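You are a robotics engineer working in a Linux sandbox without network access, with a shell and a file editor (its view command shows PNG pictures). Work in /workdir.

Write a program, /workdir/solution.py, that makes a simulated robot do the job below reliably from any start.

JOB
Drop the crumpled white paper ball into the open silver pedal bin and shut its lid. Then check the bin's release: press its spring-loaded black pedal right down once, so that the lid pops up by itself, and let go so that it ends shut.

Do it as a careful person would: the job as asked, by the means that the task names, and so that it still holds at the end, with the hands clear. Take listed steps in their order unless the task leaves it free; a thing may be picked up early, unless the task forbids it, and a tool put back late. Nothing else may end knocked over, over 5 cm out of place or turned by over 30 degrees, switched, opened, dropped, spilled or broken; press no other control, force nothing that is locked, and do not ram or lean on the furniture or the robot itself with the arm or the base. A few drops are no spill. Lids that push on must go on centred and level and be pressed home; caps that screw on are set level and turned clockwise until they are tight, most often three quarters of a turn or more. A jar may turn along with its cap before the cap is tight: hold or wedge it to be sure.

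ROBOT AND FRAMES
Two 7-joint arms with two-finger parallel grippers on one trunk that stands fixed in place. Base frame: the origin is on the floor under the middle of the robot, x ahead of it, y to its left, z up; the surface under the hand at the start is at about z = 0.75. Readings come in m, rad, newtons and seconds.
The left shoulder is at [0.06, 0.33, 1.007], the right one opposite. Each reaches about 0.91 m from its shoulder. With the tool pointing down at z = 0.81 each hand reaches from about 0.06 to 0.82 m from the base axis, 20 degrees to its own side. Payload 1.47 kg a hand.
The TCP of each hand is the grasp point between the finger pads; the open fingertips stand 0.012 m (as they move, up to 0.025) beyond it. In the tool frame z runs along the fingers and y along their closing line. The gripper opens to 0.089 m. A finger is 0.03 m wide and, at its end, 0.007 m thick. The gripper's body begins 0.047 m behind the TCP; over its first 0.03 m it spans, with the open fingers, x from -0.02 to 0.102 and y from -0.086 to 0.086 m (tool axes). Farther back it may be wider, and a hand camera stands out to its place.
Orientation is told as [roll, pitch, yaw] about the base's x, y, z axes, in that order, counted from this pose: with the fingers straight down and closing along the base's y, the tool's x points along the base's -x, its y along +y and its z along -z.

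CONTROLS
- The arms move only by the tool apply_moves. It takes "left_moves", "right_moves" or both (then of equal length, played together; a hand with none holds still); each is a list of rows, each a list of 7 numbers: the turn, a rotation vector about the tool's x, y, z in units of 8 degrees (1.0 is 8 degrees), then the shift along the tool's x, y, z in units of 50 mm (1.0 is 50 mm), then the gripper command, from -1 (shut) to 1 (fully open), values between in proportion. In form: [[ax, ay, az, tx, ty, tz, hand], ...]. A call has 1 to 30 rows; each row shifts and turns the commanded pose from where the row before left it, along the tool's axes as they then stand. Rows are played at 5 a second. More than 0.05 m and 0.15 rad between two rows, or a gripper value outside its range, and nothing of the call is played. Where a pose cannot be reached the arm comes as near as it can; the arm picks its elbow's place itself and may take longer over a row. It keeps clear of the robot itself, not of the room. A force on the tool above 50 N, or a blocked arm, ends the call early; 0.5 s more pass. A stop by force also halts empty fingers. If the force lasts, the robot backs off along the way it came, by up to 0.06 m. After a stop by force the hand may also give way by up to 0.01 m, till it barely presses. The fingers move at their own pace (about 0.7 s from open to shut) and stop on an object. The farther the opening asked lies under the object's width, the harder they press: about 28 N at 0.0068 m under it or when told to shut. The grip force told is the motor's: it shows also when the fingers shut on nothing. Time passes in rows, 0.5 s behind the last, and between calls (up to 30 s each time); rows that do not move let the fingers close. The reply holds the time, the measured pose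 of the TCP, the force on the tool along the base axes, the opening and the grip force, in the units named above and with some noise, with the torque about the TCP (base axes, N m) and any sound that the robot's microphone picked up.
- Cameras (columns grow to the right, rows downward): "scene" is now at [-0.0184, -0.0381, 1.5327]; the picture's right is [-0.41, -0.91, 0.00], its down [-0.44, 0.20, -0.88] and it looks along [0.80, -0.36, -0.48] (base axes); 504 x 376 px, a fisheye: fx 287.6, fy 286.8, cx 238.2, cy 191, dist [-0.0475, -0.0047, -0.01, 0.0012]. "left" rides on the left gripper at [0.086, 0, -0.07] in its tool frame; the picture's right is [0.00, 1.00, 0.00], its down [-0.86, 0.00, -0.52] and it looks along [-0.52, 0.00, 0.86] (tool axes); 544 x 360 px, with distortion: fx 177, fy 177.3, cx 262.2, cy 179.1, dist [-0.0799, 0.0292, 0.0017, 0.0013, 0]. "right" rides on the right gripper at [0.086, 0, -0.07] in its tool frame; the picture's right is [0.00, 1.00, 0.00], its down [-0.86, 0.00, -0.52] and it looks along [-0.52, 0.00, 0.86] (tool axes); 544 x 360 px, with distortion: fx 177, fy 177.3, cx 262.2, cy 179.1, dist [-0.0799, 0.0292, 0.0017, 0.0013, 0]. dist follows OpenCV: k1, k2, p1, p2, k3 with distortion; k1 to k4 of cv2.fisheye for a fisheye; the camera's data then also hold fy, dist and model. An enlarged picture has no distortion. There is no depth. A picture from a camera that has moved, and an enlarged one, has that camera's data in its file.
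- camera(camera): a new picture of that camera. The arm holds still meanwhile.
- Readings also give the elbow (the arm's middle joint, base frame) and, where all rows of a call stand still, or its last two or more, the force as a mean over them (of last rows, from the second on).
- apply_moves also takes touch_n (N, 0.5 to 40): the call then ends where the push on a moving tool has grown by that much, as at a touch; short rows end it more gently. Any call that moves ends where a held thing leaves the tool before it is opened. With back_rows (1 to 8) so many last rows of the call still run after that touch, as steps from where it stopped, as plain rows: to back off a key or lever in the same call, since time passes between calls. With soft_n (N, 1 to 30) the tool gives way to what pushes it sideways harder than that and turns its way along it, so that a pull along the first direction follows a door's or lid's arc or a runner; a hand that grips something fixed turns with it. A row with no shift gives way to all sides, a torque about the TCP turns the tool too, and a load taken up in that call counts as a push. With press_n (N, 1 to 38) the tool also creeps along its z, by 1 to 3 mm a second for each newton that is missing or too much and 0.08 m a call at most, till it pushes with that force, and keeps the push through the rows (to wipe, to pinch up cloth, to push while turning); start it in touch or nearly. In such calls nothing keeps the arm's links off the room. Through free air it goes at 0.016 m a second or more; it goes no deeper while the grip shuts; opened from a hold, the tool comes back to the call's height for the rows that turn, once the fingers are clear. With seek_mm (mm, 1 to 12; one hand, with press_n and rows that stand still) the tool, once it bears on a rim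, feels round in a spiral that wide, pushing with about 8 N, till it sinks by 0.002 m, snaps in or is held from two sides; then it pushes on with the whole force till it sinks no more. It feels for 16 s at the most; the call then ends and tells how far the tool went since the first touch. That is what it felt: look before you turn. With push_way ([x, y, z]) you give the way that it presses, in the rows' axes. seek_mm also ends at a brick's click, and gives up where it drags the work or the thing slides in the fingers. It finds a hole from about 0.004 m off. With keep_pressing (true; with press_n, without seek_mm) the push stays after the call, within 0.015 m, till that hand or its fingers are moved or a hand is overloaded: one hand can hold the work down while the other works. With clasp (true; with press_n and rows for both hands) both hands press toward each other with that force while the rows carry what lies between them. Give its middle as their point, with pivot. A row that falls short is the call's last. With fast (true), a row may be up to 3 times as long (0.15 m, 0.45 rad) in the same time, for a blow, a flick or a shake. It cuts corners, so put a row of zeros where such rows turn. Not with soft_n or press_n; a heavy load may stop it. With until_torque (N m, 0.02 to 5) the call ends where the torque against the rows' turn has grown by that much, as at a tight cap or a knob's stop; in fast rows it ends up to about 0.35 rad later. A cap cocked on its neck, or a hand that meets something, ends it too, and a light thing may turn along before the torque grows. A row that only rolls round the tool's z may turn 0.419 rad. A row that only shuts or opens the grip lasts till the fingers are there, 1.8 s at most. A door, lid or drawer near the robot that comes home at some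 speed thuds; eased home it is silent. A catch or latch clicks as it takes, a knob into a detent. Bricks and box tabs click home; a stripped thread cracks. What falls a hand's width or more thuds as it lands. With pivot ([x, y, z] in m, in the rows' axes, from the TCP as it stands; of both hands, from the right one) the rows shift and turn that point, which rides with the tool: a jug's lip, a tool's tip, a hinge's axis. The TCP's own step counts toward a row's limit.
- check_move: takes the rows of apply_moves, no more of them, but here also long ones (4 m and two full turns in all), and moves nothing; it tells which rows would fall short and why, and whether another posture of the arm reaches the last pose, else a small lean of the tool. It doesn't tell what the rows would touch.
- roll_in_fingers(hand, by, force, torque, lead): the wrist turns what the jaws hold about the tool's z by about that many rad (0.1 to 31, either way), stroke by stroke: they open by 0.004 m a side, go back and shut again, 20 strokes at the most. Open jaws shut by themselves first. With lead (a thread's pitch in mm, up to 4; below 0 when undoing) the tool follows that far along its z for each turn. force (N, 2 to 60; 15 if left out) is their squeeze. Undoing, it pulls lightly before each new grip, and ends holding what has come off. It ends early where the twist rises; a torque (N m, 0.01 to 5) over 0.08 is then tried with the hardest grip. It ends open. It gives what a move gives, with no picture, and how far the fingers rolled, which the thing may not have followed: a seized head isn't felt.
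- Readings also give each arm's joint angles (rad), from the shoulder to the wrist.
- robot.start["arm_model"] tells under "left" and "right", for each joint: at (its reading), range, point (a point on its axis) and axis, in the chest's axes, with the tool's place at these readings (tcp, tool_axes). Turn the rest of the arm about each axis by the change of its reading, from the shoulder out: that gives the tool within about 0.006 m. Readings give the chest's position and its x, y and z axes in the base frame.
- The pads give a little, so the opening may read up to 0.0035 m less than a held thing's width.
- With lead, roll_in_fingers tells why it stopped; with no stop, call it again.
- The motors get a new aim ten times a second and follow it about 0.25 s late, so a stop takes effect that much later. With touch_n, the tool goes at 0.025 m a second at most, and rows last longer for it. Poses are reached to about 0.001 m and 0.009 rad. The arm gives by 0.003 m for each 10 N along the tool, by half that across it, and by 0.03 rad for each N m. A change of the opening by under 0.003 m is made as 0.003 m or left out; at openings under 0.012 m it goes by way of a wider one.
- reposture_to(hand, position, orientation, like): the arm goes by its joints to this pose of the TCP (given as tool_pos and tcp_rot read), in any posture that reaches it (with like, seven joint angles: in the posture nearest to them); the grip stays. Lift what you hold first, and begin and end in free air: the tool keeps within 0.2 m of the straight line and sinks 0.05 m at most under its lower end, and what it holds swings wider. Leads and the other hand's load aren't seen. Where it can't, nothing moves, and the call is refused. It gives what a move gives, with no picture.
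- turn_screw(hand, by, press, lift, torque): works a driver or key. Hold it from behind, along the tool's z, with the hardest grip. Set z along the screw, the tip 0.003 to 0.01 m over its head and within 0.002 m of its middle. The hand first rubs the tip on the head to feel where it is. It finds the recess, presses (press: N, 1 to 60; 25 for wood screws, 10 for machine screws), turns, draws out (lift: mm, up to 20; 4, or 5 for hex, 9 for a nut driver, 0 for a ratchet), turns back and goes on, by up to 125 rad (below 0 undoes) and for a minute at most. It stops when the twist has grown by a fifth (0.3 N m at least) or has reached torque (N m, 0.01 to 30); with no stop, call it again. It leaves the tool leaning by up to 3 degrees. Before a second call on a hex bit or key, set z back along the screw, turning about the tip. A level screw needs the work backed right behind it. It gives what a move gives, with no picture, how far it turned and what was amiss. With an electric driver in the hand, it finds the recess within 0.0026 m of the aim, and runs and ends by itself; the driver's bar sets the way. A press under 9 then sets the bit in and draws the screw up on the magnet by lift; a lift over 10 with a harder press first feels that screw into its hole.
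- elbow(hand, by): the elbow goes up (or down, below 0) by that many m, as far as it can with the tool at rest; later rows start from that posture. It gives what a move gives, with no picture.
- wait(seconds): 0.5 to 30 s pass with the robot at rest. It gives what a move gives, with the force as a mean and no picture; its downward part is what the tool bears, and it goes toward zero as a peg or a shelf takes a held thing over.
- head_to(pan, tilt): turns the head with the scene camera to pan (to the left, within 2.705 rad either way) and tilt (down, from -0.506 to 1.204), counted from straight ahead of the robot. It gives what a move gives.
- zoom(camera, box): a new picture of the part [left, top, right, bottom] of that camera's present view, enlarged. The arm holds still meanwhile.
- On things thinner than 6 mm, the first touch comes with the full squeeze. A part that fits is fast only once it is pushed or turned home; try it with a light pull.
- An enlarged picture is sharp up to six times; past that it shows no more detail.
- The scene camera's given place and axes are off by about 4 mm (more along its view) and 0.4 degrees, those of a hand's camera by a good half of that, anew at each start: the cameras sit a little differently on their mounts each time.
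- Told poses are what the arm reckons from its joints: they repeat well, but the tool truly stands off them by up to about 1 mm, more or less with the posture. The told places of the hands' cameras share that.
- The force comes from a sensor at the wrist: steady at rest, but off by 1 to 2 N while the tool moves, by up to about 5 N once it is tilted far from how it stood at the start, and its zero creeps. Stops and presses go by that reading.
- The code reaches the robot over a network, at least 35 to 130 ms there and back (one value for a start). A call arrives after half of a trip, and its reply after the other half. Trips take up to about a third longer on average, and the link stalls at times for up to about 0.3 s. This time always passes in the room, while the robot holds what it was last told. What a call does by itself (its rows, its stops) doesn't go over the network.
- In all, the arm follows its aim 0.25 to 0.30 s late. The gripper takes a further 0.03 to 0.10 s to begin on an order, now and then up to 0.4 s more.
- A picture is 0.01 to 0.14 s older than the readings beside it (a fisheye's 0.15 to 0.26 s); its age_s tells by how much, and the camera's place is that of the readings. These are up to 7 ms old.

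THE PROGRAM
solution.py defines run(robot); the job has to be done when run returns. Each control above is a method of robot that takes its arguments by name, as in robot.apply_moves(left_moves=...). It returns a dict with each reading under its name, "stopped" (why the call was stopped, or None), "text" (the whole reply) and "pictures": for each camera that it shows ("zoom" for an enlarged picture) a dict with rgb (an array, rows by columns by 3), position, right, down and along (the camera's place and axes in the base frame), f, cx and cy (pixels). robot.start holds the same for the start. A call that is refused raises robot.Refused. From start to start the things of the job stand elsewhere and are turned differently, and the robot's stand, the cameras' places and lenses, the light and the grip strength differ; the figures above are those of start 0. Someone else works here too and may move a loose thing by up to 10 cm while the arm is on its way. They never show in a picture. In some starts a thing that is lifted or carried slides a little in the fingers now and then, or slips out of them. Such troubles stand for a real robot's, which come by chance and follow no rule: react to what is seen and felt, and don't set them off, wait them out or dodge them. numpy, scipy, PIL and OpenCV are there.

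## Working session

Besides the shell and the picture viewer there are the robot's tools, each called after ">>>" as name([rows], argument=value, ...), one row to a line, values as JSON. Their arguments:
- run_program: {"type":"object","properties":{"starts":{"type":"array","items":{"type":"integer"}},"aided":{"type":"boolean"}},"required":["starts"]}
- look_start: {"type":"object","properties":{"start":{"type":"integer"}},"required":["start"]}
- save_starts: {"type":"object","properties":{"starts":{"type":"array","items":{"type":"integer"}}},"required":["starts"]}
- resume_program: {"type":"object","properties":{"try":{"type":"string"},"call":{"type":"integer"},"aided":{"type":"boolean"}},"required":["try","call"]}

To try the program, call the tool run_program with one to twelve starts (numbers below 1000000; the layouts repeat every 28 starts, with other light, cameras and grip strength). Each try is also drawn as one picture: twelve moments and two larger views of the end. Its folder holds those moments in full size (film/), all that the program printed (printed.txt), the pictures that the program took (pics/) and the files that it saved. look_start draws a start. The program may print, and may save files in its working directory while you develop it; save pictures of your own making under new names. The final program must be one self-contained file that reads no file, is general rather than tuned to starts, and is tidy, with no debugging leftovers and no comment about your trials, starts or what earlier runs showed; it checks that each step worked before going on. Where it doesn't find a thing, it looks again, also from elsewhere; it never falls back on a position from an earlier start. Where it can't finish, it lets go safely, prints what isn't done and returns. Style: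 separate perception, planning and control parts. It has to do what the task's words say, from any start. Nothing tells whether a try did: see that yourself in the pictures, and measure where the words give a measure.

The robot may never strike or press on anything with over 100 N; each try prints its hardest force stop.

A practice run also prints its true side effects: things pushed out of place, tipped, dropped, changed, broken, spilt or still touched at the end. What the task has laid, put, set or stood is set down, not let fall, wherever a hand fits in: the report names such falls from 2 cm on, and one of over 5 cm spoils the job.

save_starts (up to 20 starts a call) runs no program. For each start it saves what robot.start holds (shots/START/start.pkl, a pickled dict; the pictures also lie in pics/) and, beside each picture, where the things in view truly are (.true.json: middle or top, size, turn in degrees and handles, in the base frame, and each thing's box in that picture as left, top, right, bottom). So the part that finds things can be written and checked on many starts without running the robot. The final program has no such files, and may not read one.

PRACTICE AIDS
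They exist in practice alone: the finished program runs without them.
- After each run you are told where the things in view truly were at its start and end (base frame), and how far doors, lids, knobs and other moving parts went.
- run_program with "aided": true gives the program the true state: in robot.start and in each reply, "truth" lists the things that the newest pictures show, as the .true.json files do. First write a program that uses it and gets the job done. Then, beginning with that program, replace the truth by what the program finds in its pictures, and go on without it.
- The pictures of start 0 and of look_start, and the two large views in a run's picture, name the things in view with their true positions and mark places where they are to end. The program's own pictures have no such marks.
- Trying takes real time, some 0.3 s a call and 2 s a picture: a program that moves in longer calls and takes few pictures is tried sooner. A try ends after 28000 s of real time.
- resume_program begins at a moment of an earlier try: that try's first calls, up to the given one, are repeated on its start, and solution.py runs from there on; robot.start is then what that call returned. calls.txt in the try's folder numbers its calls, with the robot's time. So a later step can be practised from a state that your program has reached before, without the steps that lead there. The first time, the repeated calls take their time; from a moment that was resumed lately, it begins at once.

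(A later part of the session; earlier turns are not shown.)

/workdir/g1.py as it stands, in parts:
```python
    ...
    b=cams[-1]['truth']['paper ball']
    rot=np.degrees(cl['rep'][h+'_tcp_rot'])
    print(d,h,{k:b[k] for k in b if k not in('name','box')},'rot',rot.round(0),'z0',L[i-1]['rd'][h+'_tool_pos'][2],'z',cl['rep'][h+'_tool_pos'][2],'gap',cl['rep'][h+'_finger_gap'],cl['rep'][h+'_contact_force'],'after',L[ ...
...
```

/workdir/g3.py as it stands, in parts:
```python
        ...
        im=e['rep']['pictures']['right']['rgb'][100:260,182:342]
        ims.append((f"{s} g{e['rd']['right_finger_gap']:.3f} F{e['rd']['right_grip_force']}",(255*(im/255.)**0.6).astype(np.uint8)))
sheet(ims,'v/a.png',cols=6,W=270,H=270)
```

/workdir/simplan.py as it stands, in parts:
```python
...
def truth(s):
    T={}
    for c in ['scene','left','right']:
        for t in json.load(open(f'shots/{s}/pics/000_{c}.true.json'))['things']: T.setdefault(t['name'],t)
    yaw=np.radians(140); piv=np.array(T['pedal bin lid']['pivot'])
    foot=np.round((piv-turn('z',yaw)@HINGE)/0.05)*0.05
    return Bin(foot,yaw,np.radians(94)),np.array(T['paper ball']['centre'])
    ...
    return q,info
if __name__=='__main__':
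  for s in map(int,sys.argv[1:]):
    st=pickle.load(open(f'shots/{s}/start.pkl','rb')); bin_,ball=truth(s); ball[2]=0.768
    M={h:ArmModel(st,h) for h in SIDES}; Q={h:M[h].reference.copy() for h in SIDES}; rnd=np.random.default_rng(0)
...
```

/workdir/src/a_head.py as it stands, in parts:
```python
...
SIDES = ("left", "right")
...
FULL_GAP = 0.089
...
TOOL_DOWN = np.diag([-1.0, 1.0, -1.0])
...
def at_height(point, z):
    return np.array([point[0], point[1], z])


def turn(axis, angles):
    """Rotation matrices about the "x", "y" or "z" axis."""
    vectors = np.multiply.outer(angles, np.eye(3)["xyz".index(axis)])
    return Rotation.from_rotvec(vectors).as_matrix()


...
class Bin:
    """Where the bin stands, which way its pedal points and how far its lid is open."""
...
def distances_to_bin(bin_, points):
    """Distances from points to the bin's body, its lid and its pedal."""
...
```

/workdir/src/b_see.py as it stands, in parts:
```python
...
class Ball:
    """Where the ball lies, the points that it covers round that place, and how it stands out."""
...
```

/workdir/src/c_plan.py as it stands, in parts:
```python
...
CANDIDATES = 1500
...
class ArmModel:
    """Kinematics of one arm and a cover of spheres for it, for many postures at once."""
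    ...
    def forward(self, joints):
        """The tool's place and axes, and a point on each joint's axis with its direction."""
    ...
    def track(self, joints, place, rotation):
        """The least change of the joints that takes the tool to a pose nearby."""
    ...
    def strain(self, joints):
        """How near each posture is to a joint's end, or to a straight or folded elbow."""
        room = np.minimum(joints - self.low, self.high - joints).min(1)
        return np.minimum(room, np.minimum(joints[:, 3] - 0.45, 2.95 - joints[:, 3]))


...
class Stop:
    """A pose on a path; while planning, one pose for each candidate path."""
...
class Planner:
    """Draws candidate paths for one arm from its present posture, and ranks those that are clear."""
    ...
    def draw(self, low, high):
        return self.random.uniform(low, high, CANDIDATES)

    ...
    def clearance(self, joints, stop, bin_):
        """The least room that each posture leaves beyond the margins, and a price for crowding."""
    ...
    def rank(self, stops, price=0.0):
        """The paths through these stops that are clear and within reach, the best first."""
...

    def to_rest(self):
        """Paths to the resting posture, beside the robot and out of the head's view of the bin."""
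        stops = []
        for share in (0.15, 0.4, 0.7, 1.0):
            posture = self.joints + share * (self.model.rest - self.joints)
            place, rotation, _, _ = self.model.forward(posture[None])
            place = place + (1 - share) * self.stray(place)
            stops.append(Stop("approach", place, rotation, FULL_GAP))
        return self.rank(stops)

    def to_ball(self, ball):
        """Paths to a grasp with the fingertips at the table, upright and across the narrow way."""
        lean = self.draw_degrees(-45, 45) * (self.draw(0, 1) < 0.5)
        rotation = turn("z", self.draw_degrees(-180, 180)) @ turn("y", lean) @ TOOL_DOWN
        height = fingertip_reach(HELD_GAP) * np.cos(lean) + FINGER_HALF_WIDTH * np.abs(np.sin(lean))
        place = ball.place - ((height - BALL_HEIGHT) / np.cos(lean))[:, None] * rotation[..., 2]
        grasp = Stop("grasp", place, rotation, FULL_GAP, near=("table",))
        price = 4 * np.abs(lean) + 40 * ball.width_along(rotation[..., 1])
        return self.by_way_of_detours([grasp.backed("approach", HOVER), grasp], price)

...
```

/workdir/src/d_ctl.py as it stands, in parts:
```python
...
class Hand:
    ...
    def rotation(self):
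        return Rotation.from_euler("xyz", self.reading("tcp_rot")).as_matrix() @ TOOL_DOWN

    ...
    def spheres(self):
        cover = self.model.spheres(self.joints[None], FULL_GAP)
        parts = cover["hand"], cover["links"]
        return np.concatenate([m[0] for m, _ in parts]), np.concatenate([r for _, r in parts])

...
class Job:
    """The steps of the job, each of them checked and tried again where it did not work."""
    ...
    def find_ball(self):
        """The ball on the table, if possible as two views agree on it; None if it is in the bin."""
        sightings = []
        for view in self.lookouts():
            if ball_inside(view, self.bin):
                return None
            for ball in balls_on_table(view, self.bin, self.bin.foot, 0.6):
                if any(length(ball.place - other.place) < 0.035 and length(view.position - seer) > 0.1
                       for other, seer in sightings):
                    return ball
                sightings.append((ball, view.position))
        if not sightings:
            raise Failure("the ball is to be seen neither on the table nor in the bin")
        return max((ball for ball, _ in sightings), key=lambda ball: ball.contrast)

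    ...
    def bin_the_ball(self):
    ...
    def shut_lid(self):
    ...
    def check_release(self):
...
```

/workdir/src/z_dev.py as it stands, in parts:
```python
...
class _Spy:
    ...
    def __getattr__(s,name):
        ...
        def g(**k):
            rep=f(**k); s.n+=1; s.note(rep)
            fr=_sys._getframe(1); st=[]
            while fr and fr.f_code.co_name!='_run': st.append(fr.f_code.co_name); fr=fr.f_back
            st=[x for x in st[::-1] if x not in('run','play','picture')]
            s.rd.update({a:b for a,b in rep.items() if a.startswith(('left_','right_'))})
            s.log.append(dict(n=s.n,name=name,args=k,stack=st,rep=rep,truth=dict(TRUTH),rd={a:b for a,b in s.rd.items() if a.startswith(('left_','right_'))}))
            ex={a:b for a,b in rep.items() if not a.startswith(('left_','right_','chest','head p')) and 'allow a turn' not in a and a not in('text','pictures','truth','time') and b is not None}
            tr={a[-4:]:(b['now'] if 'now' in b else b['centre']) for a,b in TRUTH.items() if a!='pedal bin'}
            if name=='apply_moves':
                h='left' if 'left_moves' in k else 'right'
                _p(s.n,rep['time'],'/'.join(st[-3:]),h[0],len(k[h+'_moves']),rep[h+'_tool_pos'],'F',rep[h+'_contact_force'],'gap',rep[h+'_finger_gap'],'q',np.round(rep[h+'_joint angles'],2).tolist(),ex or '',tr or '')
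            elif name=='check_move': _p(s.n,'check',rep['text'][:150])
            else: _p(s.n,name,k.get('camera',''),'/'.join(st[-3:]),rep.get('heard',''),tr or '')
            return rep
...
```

>>> run_program(starts=[5,8,14,21,26,22], aided=true)

```text
start 5: the program ran to its end; ended at 102 s after 49 calls; force stops 0; side effects: none; picture: runs/011_start5/film.png
truly, at the start (base frame, m): paper ball middle [0.672, -0.172, 0.763], turned 64.0 degrees; pedal bin lid middle [0.713, 0.005, 1.224], turned to 94.0 degrees (shut 0.0, open 94.0); pedal middle [0.485, 0.196, 0.789], turned to -0.0 degrees (shut 0.0, open 6.0)
truly, at the end (base frame, m): paper ball middle [0.655, 0.087, 0.787], turned -58.0 degrees; pedal bin lid middle [0.599, 0.101, 1.113], turned to -0.0 degrees (shut 0.0, open 94.0); pedal middle [0.485, 0.196, 0.789], turned to -0.0 degrees (shut 0.0, open 6.0); pedal bin middle [0.6, 0.1, 0.922], turned -130.0 degrees
truly, parts that move: pedal bin lid turns from 0 (shut) to 94 (open) degrees: 94 at the start, -0 to 94 on the way, -0 at the end; pedal turns from 0 (shut) to 6 (open) degrees: -0 at the start, -0 to -0 on the way, -0 at the end
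Done: dropping the ball into the bin.
Setback: no clear path was found for the left arm.
Setback: no clear path was found for the right arm.
Setback: no clear path was found for the right arm.
Setback: no clear path was found for the right arm.
Setback: no clear path was found for the right arm.
Not done: shutting the lid, checking the pedal (the right arm does not get clear).
Setback: no clear path was found for the right arm.
Setback: no clear path was found for the right arm.
Setback: no clear path was found for the right arm.
Setback: no clear path was found for the right arm.
Not done: taking the hands away (the right arm does not get clear).

start 8: the program ran to its end; ended at 118 s after 61 calls; force stops 0; side effects: none; picture: runs/011_start8/film.png
truly, at the start (base frame, m): paper ball middle [0.711, -0.281, 0.763], turned -7.0 degrees; pedal bin lid middle [0.763, -0.145, 1.224], turned to 94.0 degrees (shut 0.0, open 94.0); pedal middle [0.535, 0.046, 0.789], turned to -0.0 degrees (shut 0.0, open 6.0)
truly, at the end (base frame, m): pedal bin lid middle [0.649, -0.049, 1.113], turned to -0.0 degrees (shut 0.0, open 94.0); pedal middle [0.535, 0.046, 0.789], turned to -0.0 degrees (shut 0.0, open 6.0)
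truly, parts that move: pedal bin lid turns from 0 (shut) to 94 (open) degrees: 94 at the start, -0 to 94 on the way, -0 at the end; pedal turns from 0 (shut) to 6 (open) degrees: -0 at the start, -0 to 6.4 on the way, -0 at the end
Done: dropping the ball into the bin.
Done: shutting the lid.
Done: checking the pedal.

start 14: the program ran to its end; ended at 114 s after 61 calls; force stops 0; side effects: none; picture: runs/011_start14/film.png
truly, at the start (base frame, m): paper ball middle [0.389, -0.258, 0.763], turned 33.0 degrees; pedal bin lid middle [0.763, -0.245, 1.224], turned to 94.0 degrees (shut 0.0, open 94.0); pedal middle [0.535, -0.054, 0.789], turned to -0.0 degrees (shut 0.0, open 6.0)
truly, at the end (base frame, m): paper ball middle [0.697, -0.075, 0.787], turned 130.0 degrees; pedal bin lid middle [0.649, -0.149, 1.113], turned to -0.0 degrees (shut 0.0, open 94.0); pedal middle [0.535, -0.054, 0.789], turned to -0.0 degrees (shut 0.0, open 6.0)
truly, parts that move: pedal bin lid turns from 0 (shut) to 94 (open) degrees: 94 at the start, -0 to 94 on the way, -0 at the end; pedal turns from 0 (shut) to 6 (open) degrees: -0 at the start, -0 to 6.4 on the way, -0 at the end
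Done: dropping the ball into the bin.
Done: shutting the lid.
Done: checking the pedal.

start 21: the program ran to its end; ended at 121 s after 61 calls; force stops 0; side effects: none; picture: runs/011_start21/film.png
truly, at the start (base frame, m): paper ball middle [0.62, -0.172, 0.763], turned -104.0 degrees; pedal bin lid middle [0.663, 0.055, 1.224], turned to 94.0 degrees (shut 0.0, open 94.0); pedal middle [0.435, 0.246, 0.789], turned to -0.0 degrees (shut 0.0, open 6.0)
truly, at the end (base frame, m): paper ball middle [0.631, 0.124, 0.786], turned -153.0 degrees; pedal bin lid middle [0.549, 0.151, 1.113], turned to -0.0 degrees (shut 0.0, open 94.0); pedal middle [0.435, 0.246, 0.789], turned to -0.0 degrees (shut 0.0, open 6.0)
truly, parts that move: pedal bin lid turns from 0 (shut) to 94 (open) degrees: 94 at the start, -0 to 94 on the way, -0 at the end; pedal turns from 0 (shut) to 6 (open) degrees: -0 at the start, -0 to 6.3 on the way, -0 at the end
Done: dropping the ball into the bin.
Setback: no clear path was found for the left arm.
Done: shutting the lid.
Done: checking the pedal.

start 26: the program ran to its end; ended at 119 s after 61 calls; force stops 0; side effects: none; picture: runs/011_start26/film.png
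truly, at the start (base frame, m): paper ball middle [0.552, -0.082, 0.763], turned -37.0 degrees; pedal bin lid middle [0.763, 0.055, 1.224], turned to 94.0 degrees (shut 0.0, open 94.0); pedal middle [0.535, 0.246, 0.789], turned to -0.0 degrees (shut 0.0, open 6.0)
truly, at the end (base frame, m): paper ball middle [0.659, 0.205, 0.787], turned -53.0 degrees; pedal bin lid middle [0.649, 0.151, 1.113], turned to -0.0 degrees (shut 0.0, open 94.0); pedal middle [0.535, 0.246, 0.789], turned to -0.0 degrees (shut 0.0, open 6.0)
truly, parts that move: pedal bin lid turns from 0 (shut) to 94 (open) degrees: 94 at the start, -0 to 94 on the way, -0 at the end; pedal turns from 0 (shut) to 6 (open) degrees: -0 at the start, -0 to 6.3 on the way, -0 at the end
Done: dropping the ball into the bin.
Setback: no clear path was found for the left arm.
Done: shutting the lid.
Done: checking the pedal.

start 22: the program ran to its end; ended at 122 s after 61 calls; force stops 0; side effects: none; picture: runs/011_start22/film.png
truly, at the start (base frame, m): paper ball middle [0.598, -0.156, 0.763], turned 127.0 degrees; pedal bin lid middle [0.663, 0.055, 1.224], turned to 94.0 degrees (shut 0.0, open 94.0); pedal middle [0.435, 0.246, 0.789], turned to -0.0 degrees (shut 0.0, open 6.0)
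truly, at the end (base frame, m): paper ball middle [0.611, 0.094, 0.786], turned -45.0 degrees; pedal bin lid middle [0.549, 0.151, 1.113], turned to -0.0 degrees (shut 0.0, open 94.0); pedal middle [0.435, 0.246, 0.789], turned to -0.0 degrees (shut 0.0, open 6.0)
truly, parts that move: pedal bin lid turns from 0 (shut) to 94 (open) degrees: 94 at the start, -0 to 94 on the way, -0 at the end; pedal turns from 0 (shut) to 6 (open) degrees: -0 at the start, -0 to 6.4 on the way, -0 at the end
Done: dropping the ball into the bin.
Setback: no clear path was found for the left arm.
Done: shutting the lid.
Done: checking the pedal.
```

```bash
cd /workdir && cut -c1-230 runs/011_start5/trace.txt | sed -n 14,48p
```

```text
14 check every row is in reach
15 18.3 hover_over_ball/approach/follow r 17 [0.6603, -0.1776, 0.8634] F [0.2, 0.0, 0.1] gap 0.0888 q [0.76, 0.73, -0.7, 1.48, 0.5, 1.12, -2.41]  {'ball': [0.672, -0.172, 0.763], ' lid': 94.0, 'edal': -0.0}
16 camera right hover_over_ball/sight_ball/of_hand  {'ball': [0.672, -0.172, 0.763], ' lid': 94.0, 'edal': -0.0}
17 check every row is in reach
18 22.3 hover_over_ball/approach/follow r 8 [0.6716, -0.1711, 0.8634] F [0.2, -0.1, -0.3] gap 0.0888 q [0.82, 0.82, -0.82, 1.41, 0.61, 1.18, -1.64]  {'ball': [0.672, -0.172, 0.763], ' lid': 94.0, 'edal': -0.0}
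19 camera right hover_over_ball/sight_ball/of_hand  {'ball': [0.672, -0.172, 0.763], ' lid': 94.0, 'edal': -0.0}
20 23.7 bin_the_ball/pick/follow r 3 [0.6727, -0.1707, 0.8191] F [0.1, 0.2, 0.2] gap 0.0888 q [0.79, 0.88, -0.77, 1.42, 0.64, 1.11, -1.65]  {'ball': [0.672, -0.172, 0.763], ' lid': 94.0, 'edal': -0.0}
21 camera right pick/sight_ball/of_hand  {'ball': [0.672, -0.172, 0.763], ' lid': 94.0, 'edal': -0.0}
22 26.4 bin_the_ball/pick/follow r 10 [0.6725, -0.1698, 0.7724] F [0.0, -0.1, 0.0] gap 0.0888 q [0.78, 0.95, -0.74, 1.45, 0.7, 1.02, -1.67]  {'ball': [0.672, -0.172, 0.763], ' lid': 94.0, 'edal': -0.0}
23 28.1 bin_the_ball/pick/set_gap r 1 [0.6731, -0.1694, 0.7749] F [-2.3, -0.1, 4.3] gap 0.0376 q [0.78, 0.94, -0.74, 1.44, 0.69, 1.03, -1.66]  {'ball': [0.674, -0.171, 0.764], ' lid': 94.0, 'edal': -0.0}
24 29.9 pick/withdraw/shift r 6 [0.6722, -0.1696, 0.8329] F [-0.1, -0.3, -0.3] gap 0.0368 q [0.81, 0.86, -0.8, 1.42, 0.65, 1.13, -1.64]  {'ball': [0.673, -0.171, 0.822], ' lid': 94.0, 'edal': -0.0}
25 check every row is in reach
26 36.8 bin_the_ball/drop/follow r 25 [0.5999, 0.094, 1.1509] F [-0.1, -0.2, -0.1] gap 0.0368 q [1.25, 0.56, -0.84, 1.09, 0.26, 1.18, -0.24]  {'ball': [0.604, 0.093, 1.141], ' lid': 94.0, 'edal': -0.0}
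27 camera right drop/sight_mouth/of_hand  {'ball': [0.605, 0.093, 1.141], ' lid': 94.0, 'edal': -0.0}
28 38.1 bin_the_ball/drop/set_gap r 1 [0.6, 0.0939, 1.1511] F [0.1, -0.1, -0.1] gap 0.0888 q [1.25, 0.56, -0.84, 1.09, 0.26, 1.18, -0.24] {'heard': 'thud'} {'ball': [0.655, 0.087, 0.787], ' lid': 94.0, 'edal': -0.0}
29 wait  bin_the_ball/drop/pause  {'ball': [0.655, 0.087, 0.787], ' lid': 94.0, 'edal': -0.0}
30 camera right bin_the_ball/drop/of_hand  {'ball': [0.655, 0.087, 0.787], ' lid': 94.0, 'edal': -0.0}
31 check every row is in reach
32 46.3 approach/rest/follow r 24 [0.2801, -0.482, 1.2298] F [0.2, 0.3, 0.0] gap 0.0888 q [1.29, -1.08, -0.52, 1.65, -0.69, 2.38, -2.06]  {'ball': [0.655, 0.087, 0.787], ' lid': 94.0, 'edal': -0.0}
33 wait  __exit__/attempt/pause  {'ball': [0.655, 0.087, 0.787], ' lid': 94.0, 'edal': -0.0}
34 check every row is in reach
35 56.3 lead_lid_down/approach/set_gap r 1 [0.2807, -0.4817, 1.2299] F [0.1, 0.1, -0.1] gap 0.0476 q [1.29, -1.07, -0.52, 1.65, -0.69, 2.38, -2.06]  {'ball': [0.655, 0.087, 0.787], ' lid': 94.0, 'edal': -0.0}
36 60.9 lead_lid_down/approach/follow r 19 [0.6327, -0.0767, 1.3854] F [-0.2, -0.2, -0.1] gap 0.0476 q [1.85, -0.4, -1.22, 1.7, 0.12, 0.2, -0.63]  {'ball': [0.655, 0.087, 0.787], ' lid': 94.0, 'edal': -0.0}
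37 65.1 shut_lid/lead_lid_down/follow r 18 [0.6941, -0.0189, 1.3731] F [-0.2, -0.4, -0.6] gap 0.0476 q [2.59, -0.42, -1.89, 1.42, 0.06, 0.2, -0.58]  {'ball': [0.655, 0.087, 0.787], ' lid': 94.0, 'edal': -0.0}
38 72.5 shut_lid/lead_lid_down/follow r 30 [0.478, 0.1606, 1.1721] F [0.2, -0.3, -1.5] gap 0.048 q [2.01, 0.35, -1.31, 2.19, -0.14, -0.67, -0.52]  {'ball': [0.655, 0.087, 0.787], ' lid': 10.1, 'edal': -0.0}
39 73.5 shut_lid/lead_lid_down/follow r 2 [0.4719, 0.165, 1.1486] F [-0.2, -0.1, -1.4] gap 0.048 q [1.98, 0.42, -1.27, 2.21, -0.14, -0.74, -0.52]  {'ball': [0.655, 0.087, 0.787], ' lid': 4.5, 'edal': -0.0}
40 77.1 shut_lid/lead_lid_down/follow r 11 [0.4712, 0.1671, 1.106] F [-0.1, -0.4, -0.4] gap 0.0476 q [1.91, 0.55, -1.21, 2.24, -0.11, -0.84, -0.54]  {'ball': [0.655, 0.087, 0.787], ' lid': -0.0, 'edal': -0.0}
41 78.9 lead_lid_down/withdraw/shift r 6 [0.4221, 0.1165, 1.1109] F [-0.2, -0.3, -0.3] gap 0.0476 q [2.3, 0.4, -1.51, 2.5, -0.04, -0.89, -0.7]  {'ball': [0.655, 0.087, 0.787], ' lid': -0.0, 'edal': -0.0}
42 wait  __exit__/attempt/pause  {'ball': [0.655, 0.087, 0.787], ' lid': -0.0, 'edal': -0.0}
43 wait  __exit__/attempt/pause  {'ball': [0.655, 0.087, 0.787], ' lid': -0.0, 'edal': -0.0}
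44 wait  __exit__/attempt/pause  {'ball': [0.655, 0.087, 0.787], ' lid': -0.0, 'edal': -0.0}
45 wait  __exit__/attempt/pause  {'ball': [0.655, 0.087, 0.787], ' lid': -0.0, 'edal': -0.0}
46 wait  __exit__/attempt/pause  {'ball': [0.655, 0.087, 0.787], ' lid': -0.0, 'edal': -0.0}
47 wait  __exit__/attempt/pause  {'ball': [0.655, 0.087, 0.787], ' lid': -0.0, 'edal': -0.0}
48 wait  __exit__/attempt/pause  {'ball': [0.655, 0.087, 0.787], ' lid': -0.0, 'edal': -0.0}
```

View /workdir/runs/011_start5/film.png

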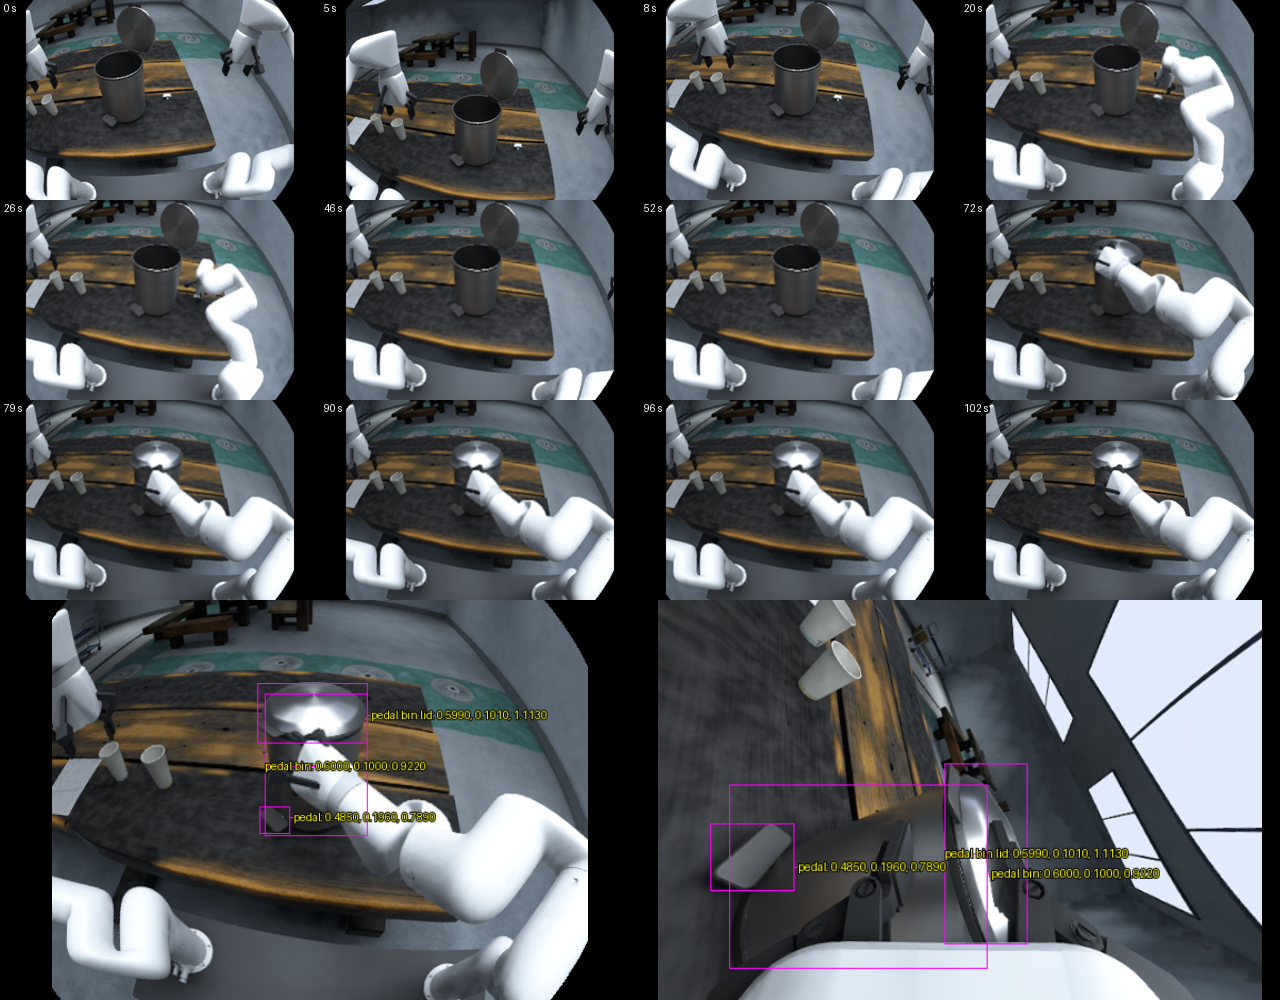

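```bash
cd /workdir && cat > d2.py <<'E'
import pickle
exec(''.join(open(f'src/{n}.py').read() for n in ['a_head','b_see','c_plan']))
np.set_printoptions(precision=3,suppress=True,linewidth=200)
D=pickle.load(open('runs/011_start5/log.pkl','rb')); st=D['start']; rd=D['log'][-1]['rd']
M={h:ArmModel(st,h) for h in SIDES}; q=np.array(rd['right_joint angles']); ql=np.array(rd['left_joint angles'])
c=M['left'].spheres(ql[None],FULL_GAP); other=np.concatenate([c[k][0][0] for k in('hand','links')]),np.concatenate([c[k][1] for k in('hand','links')])
b=Bin(np.array([.6,.1,.75]),np.radians(140),0.0)
pl=Planner(M['right'],q,other,b,np.random.default_rng(0))
print(M['right'].low,M['right'].high,M['right'].rest)
print(pl.clearance(q[None],pl.here,b),M['right'].strain(q[None]))
oc=pl.clearance; m=M['right']
def cl(j,s,b):
    r=oc(j,s,b); print(len(j),'room ok',(r[0]>0).sum(),'strain ok',(m.strain(j)>0.08).sum(),np.median(j,0)); return r
pl.clearance=cl
print(len(pl.to_rest()))
E
python3 d2.py
```

```text
[-3.054 -2.025 -3.054 -0.052 -3.054 -1.658 -3.054] [3.054 2.059 3.054 3.159 3.054 3.107 3.054] [ 0.454 -0.702 -0.498  1.73  -0.351  2.024 -2.64 ]
(array([0.035]), array([0.169])) [0.451]
1 room ok 1 strain ok 1 [ 2.299  0.398 -1.511  2.499 -0.044 -0.888 -0.695]
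1500 room ok 1500 strain ok 1500 [ 2.313  0.384 -1.538  2.501 -0.063 -0.856 -0.708]
1494 room ok 1492 strain ok 1494 [ 2.327  0.372 -1.565  2.501 -0.083 -0.822 -0.72 ]
1492 room ok 1465 strain ok 1492 [ 2.34   0.364 -1.592  2.5   -0.104 -0.788 -0.729]
1465 room ok 1354 strain ok 1459 [ 2.356  0.358 -1.621  2.498 -0.124 -0.753 -0.733]
1348 room ok 1205 strain ok 1327 [ 2.384  0.351 -1.662  2.498 -0.144 -0.716 -0.738]
1184 room ok 841 strain ok 1151 [ 2.431  0.344 -1.712  2.495 -0.163 -0.678 -0.743]
808 room ok 620 strain ok 781 [ 2.561  0.346 -1.845  2.511 -0.183 -0.623 -0.746]
593 room ok 504 strain ok 558 [ 2.65   0.359 -1.971  2.524 -0.213 -0.574 -0.733]
469 room ok 413 strain ok 428 [ 2.709  0.366 -2.054  2.53  -0.241 -0.533 -0.722]
372 room ok 337 strain ok 343 [ 2.748  0.369 -2.111  2.529 -0.273 -0.49  -0.714]
309 room ok 289 strain ok 277 [ 2.784  0.372 -2.155  2.534 -0.297 -0.457 -0.705]
257 room ok 239 strain ok 235 [ 2.801  0.373 -2.189  2.529 -0.307 -0.418 -0.709]
217 room ok 213 strain ok 190 [ 2.827  0.372 -2.227  2.523 -0.331 -0.4   -0.709]
186 room ok 168 strain ok 160 [ 2.828  0.344 -2.282  2.503 -0.363 -0.372 -0.73 ]
142 room ok 122 strain ok 113 [ 2.857  0.325 -2.279  2.481 -0.346 -0.358 -0.75 ]
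97 room ok 79 strain ok 80 [ 2.846  0.304 -2.321  2.469 -0.355 -0.392 -0.775]
69 room ok 61 strain ok 57 [ 2.861  0.293 -2.421  2.518 -0.684 -0.392 -0.624]
49 room ok 47 strain ok 40 [ 2.845  0.245 -2.539  2.384 -1.228 -0.387 -0.279]
36 room ok 34 strain ok 31 [ 2.811  0.201 -2.614  2.335 -1.541 -0.383 -0.043]
29 room ok 27 strain ok 24 [ 2.78   0.16  -2.571  2.263 -1.791 -0.4    0.19 ]
23 room ok 21 strain ok 22 [ 2.674  0.088 -2.464  2.043 -2.293 -0.428  0.72 ]
16 room ok 16 strain ok 16 [ 2.621  0.07  -2.422  1.915 -2.518 -0.466  0.989]
14 room ok 14 strain ok 12 [ 2.593  0.035 -2.418  1.907 -2.691 -0.508  1.12 ]
10 room ok 10 strain ok 9 [ 2.573  0.076 -2.435  1.869 -2.676 -0.523  1.138]
9 room ok 9 strain ok 5 [ 2.593  0.097 -2.488  1.884 -2.536 -0.521  1.065]
5 room ok 5 strain ok 5 [ 2.374  0.228 -2.208  1.98  -2.297 -0.529  0.931]
5 room ok 5 strain ok 5 [ 2.351  0.242 -2.118  1.935 -2.499 -0.563  1.01 ]
5 room ok 5 strain ok 3 [ 2.39   0.246 -2.083  1.889 -2.489 -0.589  1.043]
3 room ok 3 strain ok 3 [ 2.027  0.354 -1.809  1.842 -2.419 -0.645  1.044]
3 room ok 3 strain ok 3 [ 1.98   0.324 -1.811  1.822 -2.528 -0.716  1.015]
3 room ok 3 strain ok 3 [ 1.917  0.297 -1.797  1.793 -2.571 -0.788  0.964]
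3 room ok 3 strain ok 3 [ 1.836  0.276 -1.766  1.756 -2.608 -0.861  0.914]
3 room ok 3 strain ok 3 [ 1.732  0.26  -1.713  1.712 -2.637 -0.935  0.904]
3 room ok 3 strain ok 2 [ 1.602  0.25  -1.639  1.661 -2.659 -1.011  0.854]
2 room ok 2 strain ok 2 [ 1.387  0.302 -1.461  1.604 -2.608 -1.116  0.77 ]
2 room ok 2 strain ok 2 [ 1.268  0.312 -1.414  1.551 -2.61  -1.191  0.7  ]
2 room ok 2 strain ok 2 [ 1.145  0.334 -1.371  1.492 -2.603 -1.269  0.625]
2 room ok 2 strain ok 2 [ 1.02   0.364 -1.333  1.425 -2.591 -1.348  0.547]
2 room ok 2 strain ok 2 [ 0.895  0.401 -1.299  1.35  -2.576 -1.426  0.47 ]
2 room ok 2 strain ok 2 [ 0.925  0.348 -1.329  1.374 -2.636 -1.457  0.442]
2 room ok 2 strain ok 2 [ 0.958  0.295 -1.361  1.391 -2.699 -1.489  0.418]
2 room ok 2 strain ok 2 [ 0.996  0.24  -1.393  1.403 -2.766 -1.522  0.399]
2 room ok 2 strain ok 2 [ 1.046  0.179 -1.428  1.409 -2.842 -1.557  0.388]
2 room ok 2 strain ok 0 [ 1.114  0.099 -1.454  1.409 -2.942 -1.593  0.402]
0
```

```bash
cd /workdir && python3 - <<'E'
p='/workdir/src/c_plan.py'; s=open(p).read()
a=s.index('    def to_rest'); b=s.index('    def to_ball')
s=s[:a]+'''    def to_rest(self):
        """Paths to the resting posture, beside the robot and out of the head's view of the bin."""
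        bend = self.draw(0, 1)[:, None] * self.random.normal(0, 0.6, (CANDIDATES, 7))
        stops = []
        for share in (0.1, 0.25, 0.4, 0.55, 0.7, 0.85, 1.0):
            postures = (self.joints + share * (self.model.rest - self.joints)
                        + np.sin(np.pi * share) * bend)
            stops.append(Stop("approach", *self.model.forward(postures)[:2], FULL_GAP))
        return self.rank(stops)

'''+s[b:]
open(p,'w').write(s)
E
sed -i 's/^pl.clearance=cl/#/' d2.py; python3 d2.py
cat > fake.py <<'E'
import sys,time,pickle,io,contextlib
import simplan
exec(''.join(open(f'src/{n}.py').read() for n in ['a_head','b_see','c_plan','d_ctl']))
np.set_printoptions(precision=2,suppress=True,linewidth=200)
class Fake:
    class Refused(Exception): pass
    def __init__(s,start):
        s.start=start; s.M={h:ArmModel(start,h) for h in SIDES}; s.q={h:np.array(start[h+'_joint angles']) for h in SIDES}; s.gap={h:FULL_GAP for h in SIDES}; s.minstrain=9
    def rd(s):
        r={'stopped':None}
        for h in SIDES:
            p,R,_,_=s.M[h].forward(s.q[h][None]); r[h+'_tool_pos']=p[0]; r[h+'_tcp_rot']=Rotation.from_matrix(R[0]@TOOL_DOWN.T).as_euler('xyz'); r[h+'_joint angles']=s.q[h]; r[h+'_finger_gap']=s.gap[h] or 0.035
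        return r
    def wait(s,seconds): return s.rd()
    def check_move(s,**k): return {}
    def apply_moves(s,left_moves=None,right_moves=None,touch_n=None):
        h='left' if left_moves else 'right'; m=s.M[h]; p,R,_,_=m.forward(s.q[h][None]); p,R=p[0],R[0]
        rows=np.array(left_moves or right_moves)
        if touch_n==10: rows=rows[:7]
        for r in rows:
            p=p+R@r[3:6]*.05; R=R@Rotation.from_rotvec(r[:3]*np.radians(8)).as_matrix(); s.gap[h]=(r[6]+1)/2*FULL_GAP
            s.q[h]=np.clip(m.track(s.q[h][None],p[None],R[None])[0][0],m.low,m.high); s.minstrain=min(s.minstrain,m.strain(s.q[h][None])[0])
        return s.rd()
def trial(s,seed,shift=0):
    st=pickle.load(open(f'shots/{s}/start.pkl','rb')); T,c=simplan.truth(s); rng=np.random.default_rng(seed*100+s)
    T=Bin(T.foot+[*rng.normal(0,.004,2),0],T.yaw,T.lid)
    while True:
        a=rng.uniform(0,6.28); c2=c+shift*np.array([np.cos(a),np.sin(a),0])
        if shift<0:
            a=np.arctan2(*(c-T.foot)[1::-1])+rng.uniform(-1,1); c2=T.foot+rng.uniform(.152,.22)*np.array([np.cos(a),np.sin(a),0])
        if min(g.min() for g in distances_to_bin(T,at_height(c2,.768)[None]).values())>0.025 and c2[0]>.26: break
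    t=np.linspace(0,6.28,30); ball=Ball(at_height(c2,.768),np.stack([.031*np.cos(t),.023*np.sin(t),0*t],1)@turn('z',rng.uniform(0,6.28)),1)
    R=Fake(st); job=Job(R); job.random=rng; job.readings.update(R.rd()); counts=[]
    def find_bin(): job.bin=T
    job.find_bin=find_bin; job.find_ball=lambda:ball; job.sight_ball=job.sight_mouth=lambda h:np.zeros(3); job.eyes.of_hand=lambda h:None
    globals()['ball_inside']=lambda *a:True
    job.read_lid=lambda:1.1 if job.hands[0].asked_gap==0 or job.hands[1].asked_gap==0 else job.bin.lid
    pf=job.path_for
    def path_for(hand,f):
        def g(pl):
            r=f(pl); name=f.__name__.replace('to_','').replace('<lambda>','ball'); counts.append(f'{hand.side[0]}:{name}={len(r)}')
            if r and name=='ball': counts.append(f'lean{np.degrees(np.arccos(-r[0][-1].rotation[2,2])):.0f}')
            return r
        return pf(hand,g)
    job.path_for=path_for; out=io.StringIO(); res='ok'
    with contextlib.redirect_stdout(out):
        try: job.bin_the_ball(); job.shut_lid(); job.check_release()
        except Failure as e: res='FAIL '+str(e)
    print(s,seed,T.foot[:2],c2[:2],res,f'strain {R.minstrain:.2f}',' '.join(counts[:30]),'SHORT'*('short' in out.getvalue()),flush=True)
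if __name__=='__main__':
    for s in eval(sys.argv[1]): trial(s,int(sys.argv[2]),float(sys.argv[3]))
E
export OMP_NUM_THREADS=1 OPENBLAS_NUM_THREADS=1; (python3 fake.py 'range(0,14)' 0 0 > v/f0.txt & python3 fake.py 'range(14,28)' 0 0 > v/f1.txt; wait); cat v/f0.txt v/f1.txt
```

```text
[-3.054 -2.025 -3.054 -0.052 -3.054 -1.658 -3.054] [3.054 2.059 3.054 3.159 3.054 3.107 3.054] [ 0.454 -0.702 -0.498  1.73  -0.351  2.024 -2.64 ]
(array([0.035]), array([0.169])) [0.451]
104
0 0 [0.6 0.1] [ 0.32 -0.22] ok strain 0.18 l:rest=1413 r:ball=147 lean9 r:drop=179 r:rest=522 l:shut_lid=0 l:shut_lid=0 l:shut_lid=0 r:shut_lid=156 r:rest=626 l:pedal=174 l:rest=1182 
1 0 [ 0.55 -0.05] [ 0.31 -0.12] ok strain 0.20 l:rest=1395 r:ball=330 lean0 r:drop=239 r:shut_lid=212 r:rest=945 l:pedal=214 l:rest=1126 
2 0 [ 0.6 -0. ] [ 0.44 -0.3 ] ok strain 0.39 l:rest=1409 r:ball=401 lean0 r:drop=189 r:shut_lid=161 r:rest=681 l:pedal=246 l:rest=1232 
3 0 [ 0.56 -0.06] [ 0.28 -0.18] ok strain 0.11 l:rest=1410 r:ball=89 lean13 r:drop=273 r:shut_lid=253 r:rest=911 l:pedal=213 l:rest=1173 
4 0 [ 0.55 -0.05] [ 0.52 -0.28] ok strain 0.36 l:rest=1415 r:ball=269 lean0 r:drop=105 r:shut_lid=173 r:rest=961 l:pedal=213 l:rest=1160 
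5 0 [0.6  0.09] [ 0.67 -0.17] ok strain 0.36 l:rest=1422 r:ball=371 lean0 r:drop=12 r:rest=373 l:shut_lid=0 l:shut_lid=0 l:shut_lid=0 r:shut_lid=79 r:rest=450 l:pedal=162 l:rest=1151 
6 0 [0.65 0.16] [ 0.69 -0.16] ok strain 0.35 l:rest=1407 r:ball=421 lean0 r:drop=28 r:rest=338 l:shut_lid=0 l:shut_lid=0 l:shut_lid=0 r:shut_lid=24 r:rest=529 l:pedal=174 l:rest=1198 
7 0 [ 0.6 -0.1] [ 0.36 -0.22] ok strain 0.15 l:rest=1418 r:ball=367 lean0 r:drop=305 r:shut_lid=133 r:rest=1049 r:pedal=113 r:rest=261 
8 0 [ 0.64 -0.06] [ 0.71 -0.28] ok strain 0.45 l:rest=1411 r:ball=104 lean6 r:drop=23 r:shut_lid=41 r:rest=194 l:pedal=252 l:rest=1279 
9 0 [ 0.5  -0.05] [ 0.48 -0.39] ok strain 0.25 l:rest=1405 r:ball=427 lean0 r:drop=67 r:shut_lid=240 r:rest=725 l:pedal=196 l:rest=1102 
10 0 [0.6 0.1] [ 0.59 -0.23] ok strain 0.29 l:rest=1405 r:ball=429 lean0 r:drop=60 r:rest=548 l:shut_lid=0 l:shut_lid=0 l:shut_lid=0 r:shut_lid=325 r:rest=996 l:pedal=151 l:rest=1175 
11 0 [0.6  0.11] [ 0.43 -0.2 ] ok strain 0.31 l:rest=1407 r:ball=417 lean0 r:drop=140 r:rest=440 l:shut_lid=0 l:shut_lid=0 l:shut_lid=0 r:shut_lid=218 r:rest=827 l:pedal=167 l:rest=1189 
12 0 [0.6 0.1] [ 0.65 -0.15] ok strain 0.32 l:rest=1394 r:ball=352 lean0 r:drop=29 r:rest=634 l:shut_lid=0 l:shut_lid=0 l:shut_lid=0 r:shut_lid=54 r:rest=967 l:pedal=156 l:rest=1147 
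13 0 [ 0.61 -0.01] [ 0.38 -0.1 ] ok strain 0.40 l:rest=1417 r:ball=367 lean0 r:drop=276 r:shut_lid=234 r:rest=1029 l:pedal=244 l:rest=1246 
14 0 [ 0.65 -0.15] [ 0.39 -0.26] ok strain 0.22 l:rest=1412 r:ball=361 lean0 r:drop=286 r:shut_lid=102 r:rest=1179 r:pedal=224 r:rest=342 
15 0 [0.59 0.1 ] [ 0.66 -0.12] ok strain 0.21 l:rest=1417 r:ball=70 lean8 r:drop=19 r:rest=555 l:shut_lid=0 l:shut_lid=0 l:shut_lid=0 r:shut_lid=80 r:rest=484 l:pedal=158 l:rest=1140 
16 0 [0.55 0.  ] [ 0.28 -0.22] ok strain 0.09 l:rest=1420 r:ball=61 lean9 r:drop=194 r:shut_lid=206 r:rest=1001 l:pedal=211 l:rest=1203 
17 0 [0.6 0.2] [ 0.54 -0.06] ok strain 0.24 l:rest=1407 r:ball=458 lean0 r:drop=70 r:rest=414 l:shut_lid=4 l:rest=1277 l:pedal=40 l:rest=503 
18 0 [ 0.5 -0.1] [ 0.49 -0.48] ok strain 0.43 l:rest=1404 r:ball=443 lean0 r:drop=98 r:shut_lid=191 r:rest=732 r:pedal=67 r:rest=176 
19 0 [0.55 0.05] [ 0.29 -0.05] ok strain 0.24 l:rest=1407 r:ball=369 lean0 r:drop=269 r:shut_lid=232 r:rest=831 l:pedal=148 l:rest=1179 
20 0 [0.65 0.05] [ 0.61 -0.22] ok strain 0.29 l:rest=1419 r:ball=399 lean0 r:drop=93 r:shut_lid=39 r:rest=163 l:pedal=239 l:rest=1247 
21 0 [0.55 0.16] [ 0.62 -0.17] ok strain 0.18 l:rest=1404 r:ball=451 lean0 r:drop=31 r:rest=269 l:shut_lid=0 l:shut_lid=2 l:rest=1199 l:pedal=38 l:rest=862 
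22 0 [0.54 0.15] [ 0.6  -0.16] ok strain 0.18 l:rest=1404 r:ball=421 lean0 r:drop=39 r:rest=401 l:shut_lid=1 l:rest=1160 l:pedal=28 l:rest=880 
23 0 [0.55 0.05] [ 0.39 -0.28] ok strain 0.19 l:rest=1411 r:ball=329 lean0 r:drop=153 r:shut_lid=175 r:rest=483 l:pedal=135 l:rest=1129 
24 0 [0.61 0.1 ] [ 0.52 -0.15] ok strain 0.26 l:rest=1424 r:ball=414 lean0 r:drop=98 r:rest=517 l:shut_lid=0 l:shut_lid=0 l:shut_lid=0 r:shut_lid=189 r:rest=578 l:pedal=173 l:rest=1202 
25 0 [0.6 0.1] [ 0.46 -0.18] ok strain 0.28 l:rest=1404 r:ball=407 lean0 r:drop=137 r:rest=380 l:shut_lid=0 l:shut_lid=0 l:shut_lid=0 r:shut_lid=149 r:rest=661 l:pedal=156 l:rest=1141 
26 0 [0.64 0.14] [ 0.55 -0.08] ok strain 0.36 l:rest=1415 r:ball=413 lean0 r:drop=96 r:rest=476 l:shut_lid=0 l:shut_lid=0 l:shut_lid=0 r:shut_lid=62 r:rest=488 l:pedal=179 l:rest=1179 
27 0 [ 0.56 -0.05] [ 0.43 -0.36] ok strain 0.34 l:rest=1415 r:ball=395 lean0 r:drop=140 r:shut_lid=251 r:rest=1029 l:pedal=217 l:rest=1205 
```

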